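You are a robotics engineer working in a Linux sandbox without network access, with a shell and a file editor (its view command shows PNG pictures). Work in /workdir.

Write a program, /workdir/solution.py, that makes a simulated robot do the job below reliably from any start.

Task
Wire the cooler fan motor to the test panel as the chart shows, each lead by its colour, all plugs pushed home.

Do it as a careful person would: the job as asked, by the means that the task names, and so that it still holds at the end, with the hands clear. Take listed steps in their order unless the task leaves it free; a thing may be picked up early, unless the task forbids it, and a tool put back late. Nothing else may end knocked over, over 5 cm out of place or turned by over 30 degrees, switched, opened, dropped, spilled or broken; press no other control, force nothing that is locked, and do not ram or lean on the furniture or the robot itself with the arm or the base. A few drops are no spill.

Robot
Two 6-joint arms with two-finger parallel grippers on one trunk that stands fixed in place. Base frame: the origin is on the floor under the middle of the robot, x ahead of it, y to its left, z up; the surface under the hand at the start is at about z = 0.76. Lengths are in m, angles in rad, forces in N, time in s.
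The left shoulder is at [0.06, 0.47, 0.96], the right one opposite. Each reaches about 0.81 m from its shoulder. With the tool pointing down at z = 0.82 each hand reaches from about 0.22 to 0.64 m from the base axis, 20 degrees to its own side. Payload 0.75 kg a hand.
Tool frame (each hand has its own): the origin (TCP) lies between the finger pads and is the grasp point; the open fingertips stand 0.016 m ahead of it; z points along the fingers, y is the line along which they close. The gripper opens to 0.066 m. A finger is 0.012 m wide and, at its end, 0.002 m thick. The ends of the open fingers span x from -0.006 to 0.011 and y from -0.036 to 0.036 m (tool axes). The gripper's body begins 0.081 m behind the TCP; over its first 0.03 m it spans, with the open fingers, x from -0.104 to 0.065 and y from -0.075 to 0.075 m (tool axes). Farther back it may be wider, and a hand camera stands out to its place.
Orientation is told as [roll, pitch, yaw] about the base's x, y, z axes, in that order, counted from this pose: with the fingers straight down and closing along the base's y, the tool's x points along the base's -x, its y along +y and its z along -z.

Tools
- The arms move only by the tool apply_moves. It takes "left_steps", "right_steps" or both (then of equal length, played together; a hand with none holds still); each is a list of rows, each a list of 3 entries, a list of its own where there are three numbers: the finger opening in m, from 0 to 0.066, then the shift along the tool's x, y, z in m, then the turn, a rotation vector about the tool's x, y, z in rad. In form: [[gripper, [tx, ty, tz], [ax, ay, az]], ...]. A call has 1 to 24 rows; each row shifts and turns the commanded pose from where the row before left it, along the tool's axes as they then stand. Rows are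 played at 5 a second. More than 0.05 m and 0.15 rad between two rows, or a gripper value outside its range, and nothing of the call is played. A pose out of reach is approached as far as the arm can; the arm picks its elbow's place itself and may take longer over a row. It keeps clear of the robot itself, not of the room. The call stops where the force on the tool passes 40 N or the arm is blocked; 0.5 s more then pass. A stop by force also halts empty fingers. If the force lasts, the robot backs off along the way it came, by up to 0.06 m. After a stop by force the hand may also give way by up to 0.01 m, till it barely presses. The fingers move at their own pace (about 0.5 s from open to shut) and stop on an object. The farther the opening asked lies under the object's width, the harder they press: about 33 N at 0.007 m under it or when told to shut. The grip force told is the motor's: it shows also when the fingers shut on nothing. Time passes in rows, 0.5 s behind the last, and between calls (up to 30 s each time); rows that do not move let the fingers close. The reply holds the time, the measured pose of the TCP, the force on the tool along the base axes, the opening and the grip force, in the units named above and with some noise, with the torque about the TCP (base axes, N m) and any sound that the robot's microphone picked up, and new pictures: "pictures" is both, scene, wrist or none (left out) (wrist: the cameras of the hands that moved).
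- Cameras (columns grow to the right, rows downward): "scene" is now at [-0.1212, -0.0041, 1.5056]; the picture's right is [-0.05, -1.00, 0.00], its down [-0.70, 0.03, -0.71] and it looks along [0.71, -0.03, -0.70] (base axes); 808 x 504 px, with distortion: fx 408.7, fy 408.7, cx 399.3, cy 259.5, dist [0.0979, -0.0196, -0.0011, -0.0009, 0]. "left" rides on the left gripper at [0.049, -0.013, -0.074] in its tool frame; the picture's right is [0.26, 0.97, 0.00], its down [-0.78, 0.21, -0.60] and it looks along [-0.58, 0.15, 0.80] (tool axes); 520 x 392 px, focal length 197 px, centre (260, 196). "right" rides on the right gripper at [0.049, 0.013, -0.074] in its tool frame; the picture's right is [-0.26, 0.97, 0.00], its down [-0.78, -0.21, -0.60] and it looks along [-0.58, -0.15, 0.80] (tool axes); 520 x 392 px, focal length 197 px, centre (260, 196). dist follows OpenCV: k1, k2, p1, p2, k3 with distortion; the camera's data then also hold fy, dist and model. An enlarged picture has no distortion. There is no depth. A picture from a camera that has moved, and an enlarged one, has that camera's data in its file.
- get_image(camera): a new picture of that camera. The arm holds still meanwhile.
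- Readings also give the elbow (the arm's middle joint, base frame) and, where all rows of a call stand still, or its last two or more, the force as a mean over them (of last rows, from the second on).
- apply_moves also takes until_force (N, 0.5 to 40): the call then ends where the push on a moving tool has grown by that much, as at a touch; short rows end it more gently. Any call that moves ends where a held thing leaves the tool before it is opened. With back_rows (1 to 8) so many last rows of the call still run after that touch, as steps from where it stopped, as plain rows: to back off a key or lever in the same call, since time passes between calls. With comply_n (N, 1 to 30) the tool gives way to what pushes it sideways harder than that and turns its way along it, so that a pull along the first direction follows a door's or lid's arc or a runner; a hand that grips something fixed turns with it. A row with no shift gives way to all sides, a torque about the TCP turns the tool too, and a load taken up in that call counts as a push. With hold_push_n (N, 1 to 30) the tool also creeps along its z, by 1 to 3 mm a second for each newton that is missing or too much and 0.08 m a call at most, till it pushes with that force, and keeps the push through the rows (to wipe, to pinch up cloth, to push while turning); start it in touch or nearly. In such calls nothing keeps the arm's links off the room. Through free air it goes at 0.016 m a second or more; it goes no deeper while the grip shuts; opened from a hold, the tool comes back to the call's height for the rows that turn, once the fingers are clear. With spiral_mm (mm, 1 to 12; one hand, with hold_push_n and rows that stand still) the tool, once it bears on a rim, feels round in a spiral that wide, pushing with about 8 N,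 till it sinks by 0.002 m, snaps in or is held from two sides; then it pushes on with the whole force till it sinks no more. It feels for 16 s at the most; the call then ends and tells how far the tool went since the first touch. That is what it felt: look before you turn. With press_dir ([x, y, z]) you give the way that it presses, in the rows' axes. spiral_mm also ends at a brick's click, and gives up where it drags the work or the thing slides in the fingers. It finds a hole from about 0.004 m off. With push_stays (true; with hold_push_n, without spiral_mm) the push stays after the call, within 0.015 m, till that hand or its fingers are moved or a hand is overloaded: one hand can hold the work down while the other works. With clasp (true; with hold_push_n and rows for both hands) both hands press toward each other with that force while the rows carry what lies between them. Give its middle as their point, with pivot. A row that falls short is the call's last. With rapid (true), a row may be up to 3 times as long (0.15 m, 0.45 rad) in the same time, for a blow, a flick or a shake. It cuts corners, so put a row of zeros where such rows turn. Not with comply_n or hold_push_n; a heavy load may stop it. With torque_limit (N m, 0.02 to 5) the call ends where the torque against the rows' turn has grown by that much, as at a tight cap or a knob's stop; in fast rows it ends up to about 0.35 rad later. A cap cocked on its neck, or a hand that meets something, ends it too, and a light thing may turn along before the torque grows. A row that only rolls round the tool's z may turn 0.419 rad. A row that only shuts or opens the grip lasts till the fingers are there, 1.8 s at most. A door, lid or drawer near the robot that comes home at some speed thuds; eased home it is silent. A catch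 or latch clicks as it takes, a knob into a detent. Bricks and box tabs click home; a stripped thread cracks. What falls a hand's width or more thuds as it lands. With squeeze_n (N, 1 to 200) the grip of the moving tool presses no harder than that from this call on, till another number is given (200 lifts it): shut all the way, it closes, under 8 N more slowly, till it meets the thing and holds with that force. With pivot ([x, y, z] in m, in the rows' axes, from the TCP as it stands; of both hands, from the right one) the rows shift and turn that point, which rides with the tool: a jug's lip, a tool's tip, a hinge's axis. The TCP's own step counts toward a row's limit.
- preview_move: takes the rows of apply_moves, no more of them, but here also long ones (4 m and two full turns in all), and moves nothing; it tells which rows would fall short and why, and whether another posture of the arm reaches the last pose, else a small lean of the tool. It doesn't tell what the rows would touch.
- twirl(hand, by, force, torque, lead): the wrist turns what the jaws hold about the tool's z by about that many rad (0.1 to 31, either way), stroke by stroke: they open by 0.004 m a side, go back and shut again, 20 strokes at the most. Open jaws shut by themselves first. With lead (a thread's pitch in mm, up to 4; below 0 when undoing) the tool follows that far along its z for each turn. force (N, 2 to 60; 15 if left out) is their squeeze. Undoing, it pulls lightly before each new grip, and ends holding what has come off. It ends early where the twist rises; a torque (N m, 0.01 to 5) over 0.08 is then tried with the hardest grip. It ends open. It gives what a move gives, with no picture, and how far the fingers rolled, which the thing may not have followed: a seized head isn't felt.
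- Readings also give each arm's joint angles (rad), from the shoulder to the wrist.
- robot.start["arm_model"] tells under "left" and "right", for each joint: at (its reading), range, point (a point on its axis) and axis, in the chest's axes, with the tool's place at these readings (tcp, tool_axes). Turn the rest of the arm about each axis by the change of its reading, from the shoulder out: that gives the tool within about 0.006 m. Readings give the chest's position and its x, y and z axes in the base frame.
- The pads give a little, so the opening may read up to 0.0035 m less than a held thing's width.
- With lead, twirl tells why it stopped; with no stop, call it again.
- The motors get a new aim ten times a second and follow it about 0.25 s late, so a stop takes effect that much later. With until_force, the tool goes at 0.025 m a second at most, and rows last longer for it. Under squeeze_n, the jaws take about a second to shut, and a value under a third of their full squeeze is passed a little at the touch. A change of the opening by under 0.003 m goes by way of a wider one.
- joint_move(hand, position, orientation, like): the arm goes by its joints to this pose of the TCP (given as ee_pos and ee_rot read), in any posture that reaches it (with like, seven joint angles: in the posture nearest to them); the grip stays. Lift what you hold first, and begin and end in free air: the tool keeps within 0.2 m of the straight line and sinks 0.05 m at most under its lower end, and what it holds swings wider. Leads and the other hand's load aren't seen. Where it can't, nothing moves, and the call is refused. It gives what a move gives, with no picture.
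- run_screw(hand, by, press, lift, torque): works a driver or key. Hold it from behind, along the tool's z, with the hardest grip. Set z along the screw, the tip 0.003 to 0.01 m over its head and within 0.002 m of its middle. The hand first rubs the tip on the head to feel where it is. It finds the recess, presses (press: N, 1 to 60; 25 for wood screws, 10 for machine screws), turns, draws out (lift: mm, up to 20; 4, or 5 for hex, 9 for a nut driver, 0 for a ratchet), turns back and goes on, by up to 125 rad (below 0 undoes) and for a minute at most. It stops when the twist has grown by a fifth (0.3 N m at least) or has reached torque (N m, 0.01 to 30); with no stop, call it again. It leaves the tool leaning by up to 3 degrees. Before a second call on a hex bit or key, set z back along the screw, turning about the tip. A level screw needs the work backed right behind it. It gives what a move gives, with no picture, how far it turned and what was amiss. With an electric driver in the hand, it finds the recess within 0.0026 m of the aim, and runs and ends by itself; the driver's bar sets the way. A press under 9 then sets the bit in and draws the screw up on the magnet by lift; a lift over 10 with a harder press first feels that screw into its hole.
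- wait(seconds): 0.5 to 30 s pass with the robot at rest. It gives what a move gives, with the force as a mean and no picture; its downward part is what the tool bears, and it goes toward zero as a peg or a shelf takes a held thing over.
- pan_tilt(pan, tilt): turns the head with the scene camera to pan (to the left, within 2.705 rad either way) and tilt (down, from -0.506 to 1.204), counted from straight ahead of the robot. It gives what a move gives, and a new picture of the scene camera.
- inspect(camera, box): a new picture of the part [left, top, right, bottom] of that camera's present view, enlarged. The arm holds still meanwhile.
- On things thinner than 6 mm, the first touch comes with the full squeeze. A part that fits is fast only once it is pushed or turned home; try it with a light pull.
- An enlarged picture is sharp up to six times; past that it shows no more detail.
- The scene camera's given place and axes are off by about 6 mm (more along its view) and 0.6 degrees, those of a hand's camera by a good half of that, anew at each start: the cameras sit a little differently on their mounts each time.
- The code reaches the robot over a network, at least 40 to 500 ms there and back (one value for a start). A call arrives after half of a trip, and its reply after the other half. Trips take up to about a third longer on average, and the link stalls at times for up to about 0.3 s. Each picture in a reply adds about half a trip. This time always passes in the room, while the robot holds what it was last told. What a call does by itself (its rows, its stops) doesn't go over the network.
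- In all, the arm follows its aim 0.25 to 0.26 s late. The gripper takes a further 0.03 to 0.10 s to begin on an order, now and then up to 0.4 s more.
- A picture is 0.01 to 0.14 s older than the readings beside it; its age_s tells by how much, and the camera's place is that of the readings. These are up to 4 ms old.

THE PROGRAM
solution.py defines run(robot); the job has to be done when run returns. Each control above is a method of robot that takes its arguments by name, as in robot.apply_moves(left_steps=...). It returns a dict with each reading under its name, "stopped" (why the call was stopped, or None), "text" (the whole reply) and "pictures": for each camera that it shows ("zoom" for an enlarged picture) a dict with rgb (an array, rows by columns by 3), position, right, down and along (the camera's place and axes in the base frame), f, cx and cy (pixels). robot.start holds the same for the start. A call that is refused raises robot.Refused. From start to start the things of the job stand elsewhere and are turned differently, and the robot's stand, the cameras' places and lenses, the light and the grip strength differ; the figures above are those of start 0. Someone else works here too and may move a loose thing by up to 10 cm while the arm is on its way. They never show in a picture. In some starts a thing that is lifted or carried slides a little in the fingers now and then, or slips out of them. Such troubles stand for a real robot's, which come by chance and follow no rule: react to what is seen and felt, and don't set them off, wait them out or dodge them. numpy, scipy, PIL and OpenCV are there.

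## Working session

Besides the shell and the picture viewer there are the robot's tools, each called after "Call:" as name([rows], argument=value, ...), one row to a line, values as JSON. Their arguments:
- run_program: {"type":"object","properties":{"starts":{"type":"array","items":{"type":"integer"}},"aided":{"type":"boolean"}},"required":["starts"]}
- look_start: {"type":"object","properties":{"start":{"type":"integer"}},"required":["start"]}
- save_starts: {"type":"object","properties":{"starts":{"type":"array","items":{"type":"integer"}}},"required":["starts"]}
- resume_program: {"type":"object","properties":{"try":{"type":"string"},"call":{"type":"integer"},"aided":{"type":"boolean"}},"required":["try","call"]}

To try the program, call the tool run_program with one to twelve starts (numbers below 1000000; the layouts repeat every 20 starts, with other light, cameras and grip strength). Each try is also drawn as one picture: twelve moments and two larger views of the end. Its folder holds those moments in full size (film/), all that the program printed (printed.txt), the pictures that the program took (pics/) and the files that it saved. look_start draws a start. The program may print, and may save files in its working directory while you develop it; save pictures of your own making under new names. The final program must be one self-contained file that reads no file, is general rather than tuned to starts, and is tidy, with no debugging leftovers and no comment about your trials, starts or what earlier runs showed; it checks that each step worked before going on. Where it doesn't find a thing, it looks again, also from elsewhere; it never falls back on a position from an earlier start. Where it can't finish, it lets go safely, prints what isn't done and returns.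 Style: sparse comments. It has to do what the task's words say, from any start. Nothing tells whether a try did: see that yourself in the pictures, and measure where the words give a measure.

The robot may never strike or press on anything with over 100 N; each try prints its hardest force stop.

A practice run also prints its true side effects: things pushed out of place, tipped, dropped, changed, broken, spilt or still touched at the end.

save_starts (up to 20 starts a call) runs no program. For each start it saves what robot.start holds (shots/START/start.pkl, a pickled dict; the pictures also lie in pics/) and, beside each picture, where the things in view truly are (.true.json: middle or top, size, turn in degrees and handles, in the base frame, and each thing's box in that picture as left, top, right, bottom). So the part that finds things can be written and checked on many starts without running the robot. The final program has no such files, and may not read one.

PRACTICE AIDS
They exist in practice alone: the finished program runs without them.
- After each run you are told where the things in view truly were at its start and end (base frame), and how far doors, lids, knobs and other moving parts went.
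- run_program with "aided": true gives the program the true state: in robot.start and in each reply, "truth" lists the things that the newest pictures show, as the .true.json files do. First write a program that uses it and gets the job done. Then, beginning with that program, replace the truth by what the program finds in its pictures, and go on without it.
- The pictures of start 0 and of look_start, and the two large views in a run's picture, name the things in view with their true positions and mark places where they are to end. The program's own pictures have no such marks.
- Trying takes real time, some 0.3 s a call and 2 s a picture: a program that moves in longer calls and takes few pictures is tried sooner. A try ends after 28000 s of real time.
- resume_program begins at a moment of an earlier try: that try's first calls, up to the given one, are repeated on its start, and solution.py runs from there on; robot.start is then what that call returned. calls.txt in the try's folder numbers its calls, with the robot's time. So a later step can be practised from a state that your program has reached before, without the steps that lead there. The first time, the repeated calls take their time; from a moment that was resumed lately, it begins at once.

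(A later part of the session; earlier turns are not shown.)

```bash
cd /workdir; ls; ls src dev; wc -l src/*.py; cat dev/build.sh; cat dev/tail.py; cat dev/tr.sh
```

```text
__pycache__
dev
pics
runs
shots
solution.py
src
start0
tools_view.py
tools_view2.py
dev:
a1.py
a10.py
a11.py
a2.py
a3.py
a4.py
a5.py
a6.py
a7.py
a8.py
a9.py
build.sh
cal.pkl
e1.py
e2.py
e3.py
e4.py
e5.py
e6.py
ed.py
exp1.py
exp2.py
fake.py
held.pkl
kin.py
lay.py
lg.py
lib0.py
mont.py
prev.npy
rp.py
t1.py
t2.py
t3.py
t4.py
t5.py
t6.py
t7.py
t8.py
t9.py
tail.py
tk.py
tk2.py
tp1.py
tp2.py
tp3.py
tplan.py
tr.sh
tv1.py
vis0.py

src:
a_base.py
b_vision.py
c_motion.py
d_plan.py
e_job.py
  348 src/a_base.py
  289 src/b_vision.py
  269 src/c_motion.py
  203 src/d_plan.py
  205 src/e_job.py
 1314 total
#!/bin/sh
cd /workdir
if [ "$1" = final ]; then cat src/[a-e]_*.py > solution.py; else cat src/[a-e]_*.py dev/tail.py > solution.py; fi
python3 -m py_compile solution.py && wc -l solution.py


import pickle, traceback, time as _time
np.set_printoptions(precision=4, suppress=True, linewidth=200)
TRACE = []
def _short(v):
    if isinstance(v, Plug): return 'Plug(%s,%s,%.2f)' % (np.round(np.asarray(v.centre) * 1e3, 1), np.round(v.axis, 2), v.score)
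    if isinstance(v, Plan): return 'Plan(%.1f %s t%.0f s%.0f %s %s)' % (v.cost, v.hand, np.degrees(v.tilt), np.degrees(v.skew), _short(v.plug), v.socket)
    if isinstance(v, View): return 'view'
    if isinstance(v, dict): return '{%s}' % ','.join(map(str, v))
    if isinstance(v, (list, tuple)): return '(%s)' % ', '.join(map(_short, v))
    if isinstance(v, np.ndarray): return 'R' if v.shape == (3, 3) else str(v) if v.size < 7 else 'arr'
    if isinstance(v, float): return '%.4f' % v
    return str(v)
class Recorder:
    def __init__(s, robot):
        s.robot, s.log, s.start, s.Refused = robot, [], robot.start, robot.Refused
    def __getattr__(s, name):
        def call(**k):
            try: r = getattr(s.robot, name)(**k)
            except s.Refused as e:
                s.log.append((name, k, str(e))); raise
            s.log.append((name, k, dict(r, pictures={c: dict(p, rgb=cv2.imencode('.png', p['rgb'])[1]) for c, p in r.get('pictures', {}).items()})))
            if r.get('stopped') or r.get('heard') or 'as far as the arm' in r['text']:
                TRACE.append('%4d   ! %s %s %s' % (len(s.log), str(r.get('stopped'))[:110], r.get('heard'), 'SHORT' if 'as far as the arm' in r['text'] else ''))
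            return r
        return call
REC = [None]
def _traced(owner, name, enter=False):
    f = owner[name] if isinstance(owner, dict) else getattr(owner, name)
    def g(*a, **k):
        args = a if isinstance(owner, dict) else a[1:]
        if enter: TRACE.append('%4d > %s %s' % (len(REC[0].log), name, _short(args)))
        try: r = f(*a, **k)
        except Setback as e:
            TRACE.append('%4d   %s SETBACK %s' % (len(REC[0].log), name, e)); raise
        if not enter: TRACE.append('%4d   %s %s -> %s' % (len(REC[0].log), name, _short(args), _short(r)))
        return r
    if isinstance(owner, dict): owner[name] = g
    else: setattr(owner, name, g)
for _n in ('look', 'calibrate', 'pick', 'hang', 'lay', 'insert', 'recover', 'dangle', 'reseat', 'unplug', 'search', 'drag'):
    if hasattr(Job, _n): _traced(Job, _n, True)
for _n in ('locate', 'loose_plugs', 'choose', 'spot', 'touch_down', 'sight', 'approach', 'push', 'depth'):
    if hasattr(Job, _n): _traced(Job, _n)
for _n in ('held_plug', 'fit_disc', 'fingertip'): _traced(globals(), _n)
_run = run
def run(robot):
    REC[0] = rec = Recorder(robot)
    try: _run(rec)
    except Exception as e: TRACE.append(traceback.format_exc()); print("CRASH", repr(e))
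    finally:
        if type(robot).__name__ not in ('Fake', 'Replay'):
            pickle.dump((rec.start, rec.log), open('log.pkl', 'wb')); open('trace.txt', 'w').write('\n'.join(TRACE) + '\n')
_shift = Job.shift_aim
NOW = {}
def shift_aim(self, hand, change):
    r = _shift(self, hand, change); name = NOW['name']; B = level_frame(self.world.frame(name)[1])
    T = [t for t in r.get('truth', []) if t['name'] == NOW['colour'] + ' banana plug' and norm(np.array(t['centre']) - self.tool(hand)[0]) < 0.025]
    TRACE.append('%4d      tip %s F %s %s' % (len(REC[0].log), (self.tip(hand, name) * 1e3).round(1), (B @ r[hand + '_force']).round(1), [t['tilt'] for t in T]))
    return r
Job.shift_aim = shift_aim
_insert = Job.insert
def insert(self, hand, colour, name):
    NOW.update(name=name, colour=colour); return _insert(self, hand, colour, name)
Job.insert = insert
_look = Job.look
def look(self):
    _look(self); T = {}
    for n, k, r in REC[0].log[-3:]:
        for t in r.get('truth', []):
            if 'plug' in t['name']: T[t['name'][:3], tuple(t['centre'])] = t
    o, n, l = self.world.frame('panel')
    TRACE.append('%4d   TRUTH ' % len(REC[0].log) + ' '.join('%s(%d,%d,%d|%d)' % (k[0], *(1e3 * (np.array(k[1]) - [0, 0, .76])), t['tilt']) for k, t in sorted(T.items())))
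Job.look = look
#!/bin/sh
# tr.sh run from to
awk -v a=${2:-20} -v b=${3:-99999} '$1+0>=a && $1+0<=b' /workdir/runs/$1/trace.txt | grep -v "  locate\|fingertip\|  spot (\|force on the tool changed\|choose" | sed 's/(view, [a-z]*, Plug([^)]*))//; s/fit_disc (view, \(\[[^]]*\]\), \[[^]]*\],/disc \1/; s/(view, view, view)//; s/  */ /g; s/\[ /[/g' | cut -c1-${W:-130}
```

```bash
cd /workdir; cat src/a_base.py
```

```text
"""Wires the cooler fan motor to the test panel with four banana leads."""
from collections import namedtuple
from itertools import combinations, product

import cv2
import numpy as np
from scipy.spatial.transform import Rotation

# Leads in working order: the two sockets of each, and its length between the plugs.
CHART = {'yellow': ('RUN', 'OUT'), 'blue': ('START', '2.5 uF'), 'black': ('N', 'COM'), 'red': ('L', 'IN')}
LENGTH = {'yellow': 0.47, 'blue': 0.39, 'red': 0.29, 'black': 0.32}
ROWS = {'panel': (('N', '4 uF', '2.5 uF', 'OUT', 'IN', 'L'), 0.042), 'motor': (('RUN', 'START', 'COM'), 0.040)}
OWNER = {name: unit for unit, (names, _) in ROWS.items() for name in names}

TABLE, SOCKET_Z, DISC = 0.76, 0.802, 0.0075
# A plug, measured from the middle of its body.
RADIUS, HALF, TIP, BOOT = 0.00585, 0.0148, 0.0293, 0.024
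HANDS = ('left', 'right')
SIDE = {'left': 1, 'right': -1}
EYE = {hand: np.array([0.049, -0.013 * SIDE[hand], -0.074]) for hand in HANDS}
UP = np.array([0.0, 0.0, 1.0])
DOWNWARD = np.diag([-1.0, 1.0, -1.0])

Plug = namedtuple('Plug', 'centre axis score')


class Setback(Exception):
    """A step did not work; the job goes on from a new look."""


def norm(v):
    return np.linalg.norm(v, axis=-1)


def unit(v):
    return v / np.maximum(norm(v), 1e-12)[..., None]


def ramp(v, low, high):
    return np.clip((v - low) / (high - low), 0, 1)


def spin(vector):
    vector = np.asarray(vector, float)
    return Rotation.from_rotvec(vector.reshape(-1, 3)).as_matrix().reshape(vector.shape + (3,))


def unspin(matrix):
    return Rotation.from_matrix(matrix.reshape(-1, 3, 3)).as_rotvec().reshape(matrix.shape[:-1])


def flip(matrix):
    return np.swapaxes(matrix, -1, -2)


def apply(matrix, v):
    return (matrix @ np.asarray(v)[..., None])[..., 0]


def heading(yaw):
    return np.stack([np.cos(yaw), np.sin(yaw), np.zeros_like(yaw)], -1)


def bearing(v):
    return np.arctan2(v[..., 1], v[..., 0])


def stance(yaw, tilt, roll=0.0):
    """Tool axes with the fingers leaning by tilt toward yaw, then rolled about that heading."""
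    return (spin(np.multiply.outer(yaw, UP)) @ spin(np.multiply.outer(roll, [1.0, 0, 0]))
            @ spin(np.multiply.outer(tilt, [0, -1.0, 0])) @ DOWNWARD)


def between(a, b):
    """The least rotation that takes direction a to direction b."""
    across = np.cross(a, b)
    return spin(unit(across) * np.arctan2(norm(across), np.sum(a * b, -1))[..., None])


class Arm:
    """Kinematics of one arm; every method takes batches."""
    JOINTS = [0, 1, 3, 4, 5, 6]

    def __init__(self, start, hand):
        model = start['arm_model'][hand]
        chest = np.array(start['chest position'])
        self.at, self.range, self.point, self.axis = (
            np.array(model[key], float)[self.JOINTS] for key in ('at', 'range', 'point', 'axis'))
        self.point += chest
        self.axis = unit(self.axis)
        self.tcp = np.array(model['tcp']) + chest
        self.axes = Rotation.from_matrix(np.array(model['tool_axes']).T).as_matrix()
        self.shoulder, elbow, wrist = self.point[[1, 2, 4]]
        upper, fore = elbow - self.shoulder, wrist - elbow
        self.upper, self.fore, self.hand = norm(upper), norm(fore), norm(self.tcp - wrist)
        self.azimuth = bearing(wrist - self.shoulder)
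        self.slopes = [np.arctan2(v[2], v @ heading(self.azimuth)) for v in (upper, fore)]

    def forward(self, q):
        """TCP, tool axes, and each joint's point and axis."""
        turns = spin(self.axis * (q - self.at)[..., None])
        rot, shift = np.broadcast_to(np.eye(3), q.shape[:-1] + (3, 3)), 0.0
        points, axes = [], []
        for j in range(6):
            points.append(rot @ self.point[j] + shift)
            axes.append(rot @ self.axis[j])
            rot = rot @ turns[..., j, :, :]
            shift = points[-1] - rot @ self.point[j]
        return rot @ self.tcp + shift, rot @ self.axes, np.stack(points, -2), np.stack(axes, -2)

    def pose(self, q):
        return self.forward(q)[:2]

    def jacobian(self, q):
        p, _, points, axes = self.forward(q)
        return flip(np.concatenate([np.cross(axes, p[..., None, :] - points), axes], -1))

    def inverse(self, p, rot, branch=1):
        """Joint angles with the wrist bent to the side given by branch (1 or -1)."""
        v = p - self.hand * rot[..., 2] - self.shoulder
        far, rise = norm(v), np.arctan2(v[..., 2], norm(v[..., :2]))
        a, b = self.upper, self.fore
        upper = rise + np.arccos(np.clip((a * a + far ** 2 - b * b) / (2 * a * far), -1, 1)) - self.slopes[0]
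        fore = rise - np.arccos(np.clip((b * b + far ** 2 - a * a) / (2 * b * far), -1, 1)) - self.slopes[1]
        q = np.zeros(v.shape[:-1] + (6,))
        q[..., :3] = self.at[:3] + np.stack([self.axis[0, 2] * (bearing(v) - self.azimuth), -upper, upper - fore], -1)
        _, straight, _, axes = self.forward(q)
        basis = np.stack([axes[..., 3, :], axes[..., 4, :], np.cross(axes[..., 3, :], axes[..., 4, :])], -1)
        m = flip(basis) @ rot @ flip(straight) @ basis
        q[..., 3] = np.arctan2(branch * m[..., 1, 0], -branch * m[..., 2, 0])
        q[..., 4] = branch * np.arctan2(np.hypot(m[..., 1, 0], m[..., 2, 0]), m[..., 0, 0])
        q[..., 5] = np.arctan2(branch * m[..., 0, 1], branch * m[..., 0, 2])
        return q

    def nearest(self, p, rot, like):
        options = np.array([self.inverse(p, rot, branch) for branch in (1, -1)])
        options[..., [3, 5]] += 2 * np.pi * np.round((like - options)[..., [3, 5]] / (2 * np.pi))
        return np.where((norm(options[0] - like) <= norm(options[1] - like))[..., None], options[0], options[1])

    def through(self, points, q):
        """Keeps the wrist angles of q and solves the first three joints for these TCP points."""
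        q = q.copy()
        for _ in range(7):
            jac = self.jacobian(q)[..., :3, :3]
            step = apply(flip(jac) @ np.linalg.inv(jac @ flip(jac) + 1e-4 * np.eye(3)), points - self.pose(q)[0])
            q[..., :3] += np.clip(step, -0.4, 0.4)
        return q

    def slack(self, q):
        """How far, in rad, the joints are from their stops and the elbow from straight."""
        stops = np.minimum(q - self.range[:, 0], self.range[:, 1] - q).min(-1)
        bend = q[..., 2] - self.at[2] + self.slopes[0] - self.slopes[1]
        return np.minimum(stops, bend - 0.3)

    def loads(self, q):
        """Relative gravity torques at the joints."""
        p, _, points, axes = self.forward(q)
        masses = np.stack([points[..., 2, :], points[..., 4, :], (p + points[..., 4, :]) / 2], -2)
        weights = np.array([[0, 0, 0], [0.8, 0.6, 0.9], [0, 1.2, 1.8], [0, 0, 8], [0, 0, 8], [0, 0, 0]])
        levers = weights @ masses - weights.sum(1)[:, None] * points
        return np.sum(axes * np.cross(levers, -UP), -1)


class View:
    """A picture with its camera; hand and q tell the arm that it rides on."""

    def __init__(self, picture, hand=None, q=None, opening=0.0):
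        self.hand, self.q, self.opening, self.tool = hand, q, opening, None
        self.image = picture['rgb'].astype(np.float32)
        self.f, self.middle = picture['f'], np.array([picture['cx'], picture['cy']])
        axes = Rotation.from_matrix(np.array([picture[key] for key in ('right', 'down', 'along')])).as_matrix()
        self.told = self.place, self.axes = np.array(picture['position'], float), axes
        self.masks = {}

    def project(self, points, pose=None):
        place, axes = pose or (self.place, self.axes)
        v = (points - place[..., None, :] if pose else points - place) @ flip(axes)
        return self.middle + self.f * v[..., :2] / np.maximum(v[..., 2:], 1e-3)

    def at_height(self, pixels, z):
        rays = np.concatenate([(pixels - self.middle) / self.f, np.ones(pixels.shape[:-1] + (1,))], -1) @ self.axes
        return self.place + rays * (z - self.place[2]) / np.minimum(rays[..., 2:], -1e-3)

    def shows(self, pixels, border=0):
        return np.all((pixels >= border) & (pixels <= np.array(self.image.shape[1::-1]) - 1 - border), -1)

    def scale(self, point):
        """Pixels per metre at a point."""
        return self.f / max((point - self.place) @ self.axes[2], 0.01)

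    def behind_fingers(self, points, margin=0.0):
        if self.hand is None:
            return np.zeros(points.shape[:-1], bool)
        p, rot = self.tool
        eye, local = (self.place - p) @ rot, (points - p) @ rot
        share = np.linspace(0.04, 0.105, 27) / norm(local - eye)[..., None]
        x, y, z = np.moveaxis(eye + np.minimum(share, 1)[..., None] * (local - eye)[..., None, :], -1, 0)
        return np.any((np.abs(y) > max(self.opening / 2, RADIUS + 0.0001) - margin) & (z < 0.017 + margin)
                      & (np.abs(x - 0.002) < 0.007 + margin + 0.2 * (0.016 - z)), -1)

    def mask(self, colour):
        if colour not in self.masks:
            self.masks[colour] = likeness(cv2.GaussianBlur(self.image, (0, 0), 0.7), colour)
        return self.masks[colour]


class World:
    """Kalman filter over the errors of the cameras and arms and the poses of motor and panel."""
    WANDER = np.array([0.002, 0.002, 0.002, 0.004, 0.004, 0.004])

    def __init__(self, arms):
        self.arms = arms
        spreads = {'scene': [0.006] * 3 + [0.011] * 3, 'panel': [0.1, 0.1, 0.3], 'motor': [0.1, 0.1, 0.3]}
        for hand in HANDS:
            spreads[hand, 'offset'] = [0.015] * 3 + [0.035] * 3
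            spreads[hand, 'flex'] = [1e-6] + [0.008] * 4 + [1e-6]
            spreads[hand, 'wander'] = self.WANDER
            spreads[hand, 'mount'] = [0.0035] * 3 + [0.005] * 3
        ends = np.cumsum([len(s) for s in spreads.values()])
        self.part = {key: slice(end - len(s), end) for (key, s), end in zip(spreads.items(), ends)}
        self.cov = np.diag(np.concatenate(list(spreads.values())) ** 2)
        self.x = np.zeros(len(self.cov))
        self.last = {hand: arm.at for hand, arm in arms.items()}

    def memory(self, hand, q):
        return np.exp(-norm(q - self.last[hand]) / 0.4)

    def error(self, hand, q, x=None):
        """True joint angles less the readings q."""
        x = self.x if x is None else x
        offset, flex, wander = (x[..., self.part[hand, key]] for key in ('offset', 'flex', 'wander'))
        return offset + flex * self.arms[hand].loads(q) + wander * self.memory(hand, q)[..., None]

    def tool(self, hand, q, x=None):
        return self.arms[hand].pose(q + self.error(hand, q, x))

    def camera(self, view, x):
        place, axes = view.told
        if view.hand is None:
            shift = x[..., self.part['scene']]
            return place + shift[..., :3], axes @ flip(spin(shift[..., 3:]))
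        mount = x[..., self.part[view.hand, 'mount']]
        p0, rot0 = self.arms[view.hand].pose(view.q)
        p, rot = self.tool(view.hand, view.q, x)
        return p + apply(rot, (place - p0) @ rot0 + mount[..., :3]), axes @ rot0 @ flip(rot @ spin(mount[..., 3:]))

    def settle(self, view):
        view.place, view.axes = self.camera(view, self.x)
        if view.hand:
            view.tool = self.tool(view.hand, view.q)
        return view

    def frame(self, name):
        """Middle of the socket row, the direction into its face, and the direction to the left."""
        x, y, yaw = self.x[self.part[OWNER.get(name, name)]]
        return np.array([x, y, SOCKET_Z]), heading(yaw), heading(yaw + np.pi / 2)

    def socket(self, name, x=None):
        pose = (self.x if x is None else x)[..., self.part[OWNER[name]]]
        names, pitch = ROWS[OWNER[name]]
        along = pitch * ((len(names) - 1) / 2 - names.index(name))
        return pose * [1, 1, 0] + SOCKET_Z * UP + along * heading(pose[..., 2] + np.pi / 2)

    def loosen(self, name, spread):
        part = self.part[name]
        self.cov[part, part] += np.diag(np.square(spread))

    def reset(self, name, pose):
        part = self.part[name]
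        self.x[part] = pose
        self.cov[part], self.cov[:, part] = 0, 0
        self.loosen(name, [0.012, 0.012, 0.05])

    def arrive(self, hand, q):
        """What the arm's model misses at one posture fades as the arm moves on."""
        keep, part = self.memory(hand, q), self.part[hand, 'wander']
        self.x[part] *= keep
        self.cov[part] *= keep
        self.cov[:, part] *= keep
        self.loosen((hand, 'wander'), self.WANDER * np.sqrt(1 - keep ** 2))
        self.last[hand] = q

    def pixels(self, view, names):
        def predict(x):
            points = np.stack([self.socket(name, x) for name in names], -2)
            return view.project(points, self.camera(view, x)).reshape(len(x), -1)
        return predict

    @staticmethod
    def linearise(predict, x):
        values = predict(np.vstack([x, x + 1e-6 * np.eye(len(x))]))
        return values[0], (values[1:] - values[0]).T / 1e-6

    def update(self, predict, seen, noise):
        x = self.x
        for _ in range(4):
            value, jac = self.linearise(predict, x)
            gain = self.cov @ jac.T @ np.linalg.inv(jac @ self.cov @ jac.T + noise ** 2 * np.eye(len(value)))
            x = self.x + gain @ (seen - value + jac @ (x - self.x))
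        self.x, self.cov = x, self.cov - gain @ jac @ self.cov
        self.cov = (self.cov + self.cov.T) / 2

    def learn(self, view, found, noise=0.0002):
        """Takes in sockets seen at these pixels."""
        if found:
            names = list(found)
            noise = max(0.3, noise * view.scale(self.socket(names[0])))
            self.update(self.pixels(view, names), np.ravel([found[name] for name in names]), noise)
            self.settle(view)

    def learn_mount(self, view, point, pixel):
        """Takes in a point of the hand, given in tool axes, seen at this pixel."""
        def predict(x):
            p, rot = self.tool(view.hand, view.q, x)
            return view.project((p + rot @ point)[:, None], self.camera(view, x))[:, 0]
        self.update(predict, pixel, 0.8)

    def match(self, view, blobs, names):
        """The largest consistent pairing of dark discs with these sockets."""
        if not len(blobs) or not names:
            return {}
        mean, jac = self.linearise(self.pixels(view, names), self.x)
        scales = np.array([view.scale(self.socket(name)) for name in names])
        cov = jac @ self.cov @ jac.T + np.diag(np.repeat(np.maximum(0.6, 0.0005 * scales), 2) ** 2)
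        sized = np.abs(np.log(blobs[:, 2] / (2 * DISC * scales[:, None]))) < 0.33
        rows = np.arange(2 * len(names)).reshape(-1, 2)

        def distances(mean, cov):
            gaps = blobs[:, :2] - mean.reshape(-1, 1, 2)
            inverse = np.linalg.inv(cov[rows[:, :, None], rows[:, None, :]])
            return np.where(sized, np.sum(gaps @ inverse * gaps, -1), np.inf)

        best, best_score = {}, 0
        for i, j in np.argwhere(distances(mean, cov) < 16):
            m, c, pairs, score = mean, cov, {}, 0
            while True:
                score += 1 - distances(m, c)[i, j] / 40
                pairs[i] = j
                gain = c[:, rows[i]] @ np.linalg.inv(c[np.ix_(rows[i], rows[i])])
                m, c = m + gain @ (blobs[j, :2] - m[rows[i]]), c - gain @ c[rows[i]] + 1e-6 * np.eye(len(c))
                rest = distances(m, c)
                rest[list(pairs)] = rest[:, list(pairs.values())] = np.inf
                i, j = np.unravel_index(rest.argmin(), rest.shape)
                if rest[i, j] > 16:
                    break
            if score > best_score:
                best, best_score = pairs, score
        return {names[i]: blobs[j, :2] for i, j in best.items()}
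```

```bash
cd /workdir; cat src/b_vision.py
```

```text
def sample(image, pixels):
    flat = np.asarray(pixels, np.float32).reshape(-1, pixels.shape[-2], 2)
    values = cv2.remap(image, flat[..., 0], flat[..., 1], cv2.INTER_LINEAR, borderMode=cv2.BORDER_REPLICATE)
    return values.reshape(pixels.shape[:-1] + image.shape[2:])


def likeness(image, colour):
    """How much each pixel looks like a lead of this colour, from 0 to 1."""
    r, g, b = np.moveaxis(image, -1, 0)
    top = image.max(-1) + 8
    if colour == 'red':
        return ramp((r - 2 * g + b) / (r + g + b + 20), 0.17, 0.33) * ramp((r - b) / top, 0.15, 0.3)
    if colour == 'yellow':
        return ramp((np.minimum(r, g) - b) / top, 0.26, 0.44) * ramp(g / (r + 1), 0.58, 0.7)
    if colour == 'blue':
        return ramp((b - r) / top, 0.15, 0.4)
    return ramp(np.abs(r - b) / (r + b + 25), 0.24, 0.12) * ramp(top, 235, 105)


def dark_discs(view):
    """Dark ellipses on a light ground, as rows of column, row and long diameter."""
    grey = cv2.GaussianBlur(view.image.mean(2), (0, 0), 0.6)
    ground = cv2.morphologyEx(grey, cv2.MORPH_CLOSE, np.ones((41, 41), np.uint8))
    found = []
    for level in (0.7, 0.55, 0.82, 0.9):
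        dark = ((grey < level * ground) & (ground > 90)).astype(np.uint8)
        for outline in cv2.findContours(dark, cv2.RETR_CCOMP, cv2.CHAIN_APPROX_NONE)[0]:
            area = -cv2.contourArea(outline, True)
            if not 10 <= len(outline) <= 300 or area < 8:
                continue
            centre, sizes, _ = cv2.fitEllipse(outline)
            solid = cv2.contourArea(cv2.convexHull(outline)) < 1.12 * area + 2
            if solid and min(sizes) > 1 and abs(4 * area / (np.pi * sizes[0] * sizes[1]) - 1) < 0.08:
                if all(np.hypot(centre[0] - u, centre[1] - v) > 3 for u, v, _ in found):
                    found.append((*centre, max(sizes) + 1))
    return np.array(found).reshape(-1, 3)


def find_row(view, blobs, name, free):
    """Searches the whole picture for a unit's row of free sockets; gives its pose and their pixels."""
    names, pitch = ROWS[name]
    points = view.at_height(blobs[:, :2], SOCKET_Z)
    keep = [i for i, p in enumerate(points)
            if norm(p[:2]) < 1 and abs(np.log(blobs[i, 2] / (2 * DISC * view.scale(p)))) < 0.2]
    blobs, points = blobs[keep], points[keep]
    along = np.array([pitch * ((len(names) - 1) / 2 - names.index(socket)) for socket in free])
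    best, best_score = (None, {}), 0
    for a, b, (i, j) in product(points, points, combinations(range(len(free)), 2)):
        step = (a - b) / (along[i] - along[j])
        if abs(norm(step) - 1) < 0.045 and step[1] > 0.6:
            middle = a - along[i] * step
            gaps = norm(middle + along[:, None, None] * step - points)
            score = np.sum(ramp(gaps.min(1), 0.003, 0)) - 5 * abs(norm(step) - 1)
            if score > best_score:
                found = {socket: blobs[gap.argmin(), :2] for socket, gap in zip(free, gaps) if gap.min() < 0.003}
                best, best_score = (np.array([*middle[:2], bearing(step) - np.pi / 2]), found), score
    return best


def edges(view, mask, pixels, normals, reach, width):
    """Along each outward normal: the offset in pixels at which the mask falls off, and how clearly."""
    n, w = int(np.ceil(reach)), max(2, int(round(width)))
    offsets = np.arange(-n - w, n + w) + 0.5
    line = pixels[:, None] + offsets[:, None] * normals[:, None]
    sums = np.pad(np.cumsum(sample(mask, line), 1), ((0, 0), (1, 0)))
    steps = (2 * sums[:, w:-w] - sums[:, :-2 * w] - sums[:, 2 * w:]) / w
    best = np.argmax(steps - 0.2 * np.abs(np.arange(-n, n + 1)) / n, 1)
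    strength = steps[np.arange(len(best)), best] * view.shows(pixels, 3)
    span = 3 if w > 2 else 2
    near = best[:, None] - n + np.arange(-span, span + 0.1, 0.5)
    colours = sample(view.image, pixels[:, None] + near[..., None] * normals[:, None])
    change = colours[:, :1] - colours[:, -1:]
    inside = np.clip(np.sum((colours - colours[:, -1:]) * change, -1) / (np.sum(change ** 2, -1) + 1), 0, 1)
    return best - n - span - 0.25 + 0.5 * inside.sum(1), strength


def fit_disc(view, centre, left, reach):
    """Fits the rim of a partly hidden socket near centre; gives its middle and the share of rim seen."""
    scale = view.scale(centre)
    grey = cv2.GaussianBlur(view.image.min(2), (0, 0), 0.7)
    plane = np.array([left, UP])
    angles = np.linspace(0, 2 * np.pi, 40, endpoint=False)
    ring = np.stack([np.cos(angles), np.sin(angles)], -1) @ plane
    grid = np.arange(-reach, reach + 1e-6, 0.0005)
    places = centre + np.array(list(product(grid, grid))) @ plane
    light = np.percentile(sample(grey, view.project(places[::7, None] + 1.4 * DISC * ring)), 95)
    dark = ramp(grey, 0.85 * light, 0.45 * light).astype(np.float32)
    inner, deep, outer = (sample(dark, view.project(places[:, None] + k * DISC * ring)) for k in (0.87, 0.7, 1.14))
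    centre = places[np.mean(np.maximum(np.minimum(inner, deep) - outer, 0), 1).argmax()]
    for search in (0.0012, 0.0008, 0.0006):
        pixels = view.project(centre + DISC * ring)
        tangents = np.roll(pixels, -1, 0) - np.roll(pixels, 1, 0)
        normals = unit(tangents[:, ::-1] * [1, -1])
        normals *= np.sign(np.sum(normals * (pixels - view.project(centre)), -1))[:, None]
        offsets, strength = edges(view, dark, pixels, normals, max(2, search * scale), 0.0006 * scale)
        weights = (strength > 0.4) / (1 + (offsets / max(1, search * scale / 2)) ** 2)
        jac = normals @ (view.project(centre + 1e-5 * plane) - view.project(centre)).T / 1e-5
        centre = centre + np.linalg.solve(jac.T * weights @ jac + 1e6 * np.eye(2), jac.T * weights @ offsets) @ plane
    return centre, np.mean((strength > 0.4) & (np.abs(offsets) < max(1, 0.0004 * scale)))


def outline(view, centre, axis):
    """Points on a plug's silhouette, and for each a second point that gives the contour's direction."""
    eye = view.place - centre
    ahead = eye @ axis
    toward = unit(eye - ahead * axis)
    across = np.cross(axis, toward)
    graze = np.arccos(min(0.9, RADIUS / (eye @ toward)))
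    stations = []
    for sign in (1, -1):
        stations += [(s, RADIUS, sign * graze, 1e-4, 0, 0) for s in np.linspace(-0.013, 0.0135, 14)]
        stations += [(-HALF - k * (BOOT - HALF), 0.004 - 0.0014 * k, sign * graze, 1e-4, 1.65e-5, 0)
                     for k in np.linspace(0.3, 0.9, 5)]
        hidden_end = sign * ahead < HALF
        arc = np.linspace(-0.9, 0.9, 15) * graze if hidden_end else np.pi + np.linspace(-0.9, 0.9, 15) * (np.pi - graze)
        stations += [(sign * HALF, RADIUS - 0.0003, angle, 0, 0, 0.02) for angle in arc]
    stations = np.array(stations)

    def place(s, r, angle):
        return centre + s[:, None] * axis + r[:, None] * (np.cos(angle)[:, None] * toward + np.sin(angle)[:, None] * across)

    points, beside = place(*stations[:, :3].T), place(*(stations[:, :3] + stations[:, 3:]).T)
    circle = np.linspace(0, 2 * np.pi, 16)
    pixels, clear = view.project(points), np.ones(len(points), bool)
    for rings, own in (([(-HALF, RADIUS), (HALF, RADIUS)], stations[:, 1] > 0.005),
                       ([(-HALF, 0.0042), (-BOOT, 0.003), (-0.034, 0.003)], stations[:, 1] < 0.005),
                       ([(HALF, 0.002), (TIP, 0.002)], np.full(len(points), ahead < HALF))):
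        hull = cv2.convexHull(view.project(np.vstack([place(s + 0 * circle, r + 0 * circle, circle)
                                                      for s, r in rings])).astype(np.float32))
        clear &= own | np.array([cv2.pointPolygonTest(hull, (float(u), float(v)), True) < -1 for u, v in pixels])
    inward = centre + np.clip(stations[:, :1], -BOOT, HALF) * np.where(stations[:, 5:] > 0, 0.5, 1) * axis
    return points[clear], beside[clear], inward[clear]


def fit_plug(view, colour, start, frame, spread):
    """Fits a plug's silhouette. spread holds how far it may lie from start: along the three rows of
    frame (the first is its axis), and in turn toward the other two."""
    centre, axis = start.centre, start.axis
    scale = view.scale(centre)
    prior = np.diag(1 / np.square(spread))
    state = np.zeros(5)
    for search in (0.005, 0.004, 0.003, 0.002, 0.0012, 0.0008, 0.0008):
        points, beside, inward = outline(view, centre, axis)
        seen = ~view.behind_fingers(points)
        points, beside, inward = points[seen], beside[seen], inward[seen]
        if len(points) < 8:
            return Plug(centre, axis, 0.0)
        pixels = view.project(points)
        normals = unit((view.project(beside) - pixels)[:, ::-1] * [1, -1])
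        normals *= np.sign(np.sum(normals * (pixels - view.project(inward)), -1))[:, None]
        offsets, strength = edges(view, view.mask(colour), pixels, normals, max(2, search * scale), 0.0008 * scale)
        lever = ((points - centre) @ axis)[:, None]
        moves = [np.broadcast_to(row, points.shape) for row in frame] + [lever * row for row in frame[1:]]
        jac = np.stack([np.sum((view.project(points + 1e-5 * m) - pixels) * normals, -1) for m in moves], -1) / 1e-5
        noise, step = max(0.6, 0.25 * search * scale), np.zeros(5)
        for k in range(3):
            weights = ramp(strength, 0.2, 0.5) / (noise ** 2 * (1 + 3 * (k == 0)) + (offsets - jac @ step) ** 2)
            step = np.linalg.solve(jac.T * weights @ jac + prior, jac.T * weights @ offsets - prior @ state)
        state += step
        centre, axis = start.centre + state[:3] @ frame, unit(start.axis + state[3:] @ frame[1:])
    return Plug(centre, axis, np.mean((strength > 0.3) & (np.abs(offsets - jac @ step) < max(1, 0.0004 * scale))))


def level_frame(axis):
    left = unit(np.cross(UP, axis))
    return np.array([axis, left, np.cross(axis, left)])


def patch(s, t):
    return np.array(list(product(s, t)), float) * 0.001


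# Where a lying plug shows its colour and where it does not, in its own axes.
STENCIL = [(patch(np.arange(-12, 13, 4), (-4, -2, 0, 2, 4)), 1.0), (patch((-28, -25, -22, -19), (0,)), 0.3),
           (patch(np.arange(-12, 13, 4), (-10.5, 10.5)), -0.7), (patch((22, 25), (-4, 0, 4)), -0.6),
           (patch((-27, -24), (-7, 7)), -0.3)]


def lying_plugs(view, colour, low, high):
    """Plugs of this colour that lie on the table between the corners low and high, the clearest first."""
    z = TABLE + RADIUS
    xs, ys = (np.arange(a - 0.03, b + 0.03, 0.001) for a, b in zip(low[:2], high[:2]))
    grid = np.stack(np.meshgrid(xs, ys, z), -1)[:, :, 0]
    pixels = view.project(grid)
    top = sample(view.mask(colour), pixels) * view.shows(pixels).astype(np.float32)
    thick, wide = cv2.blur(top, (9, 9)), cv2.blur(top, (41, 41))
    likely = (thick > 0.55) & (wide < 0.6) & np.all((grid[..., :2] > low[:2]) & (grid[..., :2] < high[:2]), -1)
    likely = likely[::2, ::2]
    likely[likely] = ~view.behind_fingers(grid[::2, ::2][likely], 0.003)
    cells = np.argwhere(likely)[:20000, ::-1] * 2.0
    if not len(cells):
        return []
    yaws = np.radians(np.arange(0, 360, 10))
    offsets = np.vstack([points for points, _ in STENCIL]) * 1000
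    weights = np.concatenate([np.full(len(points), weight / len(points)) for points, weight in STENCIL])
    scores = np.array([sample(top, cells[:, None] + offsets @ spin(yaw * UP)[:2, :2].T) @ weights for yaw in yaws])
    plugs = []
    for _ in range(8):
        k, i = np.unravel_index(scores.argmax(), scores.shape)
        if scores[k, i] < 0.62:
            break
        guess = Plug(grid[int(cells[i, 1]), int(cells[i, 0])], heading(yaws[k]), scores[k, i])
        gaps = (cells - cells[i]) @ level_frame(guess.axis)[:2, :2].T
        scores[:, (np.abs(gaps[:, 0]) < 24) & (np.abs(gaps[:, 1]) < 8)] = 0
        plug = fit_plug(view, colour, guess, level_frame(guess.axis), [0.004, 0.004, 1e-5, 0.15, 0.01])
        if plug.score > 0.4:
            plugs.append(plug._replace(score=(plug.score + guess.score / 1.3) / 2))
    return sorted(plugs, key=lambda plug: -plug.score)


def held_plug(view, colour, guess):
    """Finds the plug between the fingers; guess and result are in tool axes."""
    p, rot = view.tool
    frame = np.array([guess.axis, [0, 1, 0], np.cross(guess.axis, [0, 1, 0])]) @ rot.T
    same = fit_plug(view, colour, Plug(p + rot @ guess.centre, frame[0], 0), frame, [0.003, 0.001, 0.002, 0.02, 0.025])
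    fits = [(same.score + 0.08, same)]
    for slide, pitch in product((0, -0.005, 0.005, -0.011, 0.011), (0, -0.2, 0.2, -0.45, 0.45)):
        if fits[-1][1].score > 0.85:
            break
        axis = rot @ spin([0, pitch, 0]) @ guess.axis
        frame = np.array([axis, rot[:, 1], np.cross(axis, rot[:, 1])])
        start = Plug(p + rot @ guess.centre + slide * axis, axis, 0)
        fit = fit_plug(view, colour, start, frame, [0.006, 0.001, 0.002, 0.02, 0.15])
        fits.append((fit.score - 0.1 * abs(pitch) - 3 * abs(slide), fit))
    best = max(fits, key=lambda pair: pair[0])[1]
    return Plug((best.centre - p) @ rot, best.axis @ rot, best.score)


def fingertip(views, side):
    """The corner of an open finger in tool axes, its pixel, and how clearly the views show it."""
    corner = np.array([0.0084, side * 0.0334, 0.016])
    p, rot = views[0].tool
    pixel, *ends = views[0].project(p + (corner + np.array([[0, 0, 0], [-5, 0, 0], [1, 2.3 * side, -5]]) / 1000) @ rot.T)
    ways = unit(ends - pixel)
    grid = pixel + np.array(list(product(np.arange(-25, 25.1, 0.5), repeat=2)))
    total = 0
    for view, (way, other) in product(views, (ways, ways[::-1])):
        bright, out = np.log(view.image.max(2) + 20), 1.2 * unit(way * (way @ other) - other)
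        line = grid[:, None] + np.arange(2.0, 14)[:, None] * way
        total = total + np.clip(sample(bright, line + out) - sample(bright, line - out), -0.3, 1).mean(1)
    return corner, grid[total.argmax()], total.max() / (2 * len(views))


class TableMap:
    """What the head camera shows of the table, as maps with cells of 2 mm."""
    CELL, LOW, HIGH = 0.002, np.array([0.12, -0.7]), np.array([0.8, 0.7])

    def __init__(self, views, hidden):
        self.view = views[0]
        xs, ys = (np.arange(a, b, self.CELL) for a, b in zip(self.LOW, self.HIGH))
        self.grid = np.stack(np.meshgrid(xs, ys, TABLE + 0.002, indexing='ij'), -1)[:, :, 0]
        self.leads = {colour: np.zeros(self.grid.shape[:2], bool) for colour in CHART}
        self.bare = np.zeros(self.grid.shape[:2], bool)
        for view in views:
            pixels = view.project(self.grid)
            shown = view.shows(pixels)
            top = sample(cv2.GaussianBlur(view.image, (0, 0), 1), pixels) + 5
            tint = np.log(top[..., :2] / top[..., 1:])
            wood = shown & (tint[..., 0] > 0.2) & (tint[..., 1] > 0)
            if wood.any():
                usual, light = np.median(tint[wood], 0), np.median(top[wood][:, 0])
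                self.bare |= shown & (norm(tint - usual) < 0.3) & (top[..., 0] > 0.45 * light)
            for colour in CHART:
                self.leads[colour] |= shown & (sample(view.mask(colour), pixels) > 0.5)
        disc = cv2.getStructuringElement(cv2.MORPH_ELLIPSE, (11, 11))
        solid = cv2.morphologyEx((~self.bare).astype(np.uint8), cv2.MORPH_OPEN, disc) > 0
        shade = cv2.resize(hidden(self.grid[2::5, 2::5], 0.012).astype(np.uint8), self.bare.shape[::-1]) > 0
        self.things = solid & ~shade & (self.grid[..., 0] > 0.24)
        for mask in self.leads.values():
            mask &= ~solid & ~shade

    def at(self, layer, points):
        cells = np.clip(np.round((points[..., :2] - self.LOW) / self.CELL).astype(int), 0, np.array(layer.shape) - 1)
        return layer[cells[..., 0], cells[..., 1]]

    def around(self, points):
        """The share of bare table on a ring round each point."""
        return self.at(self.bare, points[..., None, :] + 0.03 * heading(np.linspace(0, 6, 22))).mean(-1)

    def room(self, taken):
        return cv2.distanceTransform((~taken).astype(np.uint8), cv2.DIST_L2, 3) * self.CELL

    def may_be_filled(self, points):
        """Whether something standing on the table could reach up to these points."""
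        eye = self.view.place
        behind = eye + (points - eye) * (TABLE - eye[2]) / (points[..., 2:] - eye[2])
        return self.at(self.things, points) & self.at(self.things, behind) & self.at(self.things, (points + behind) / 2)
```

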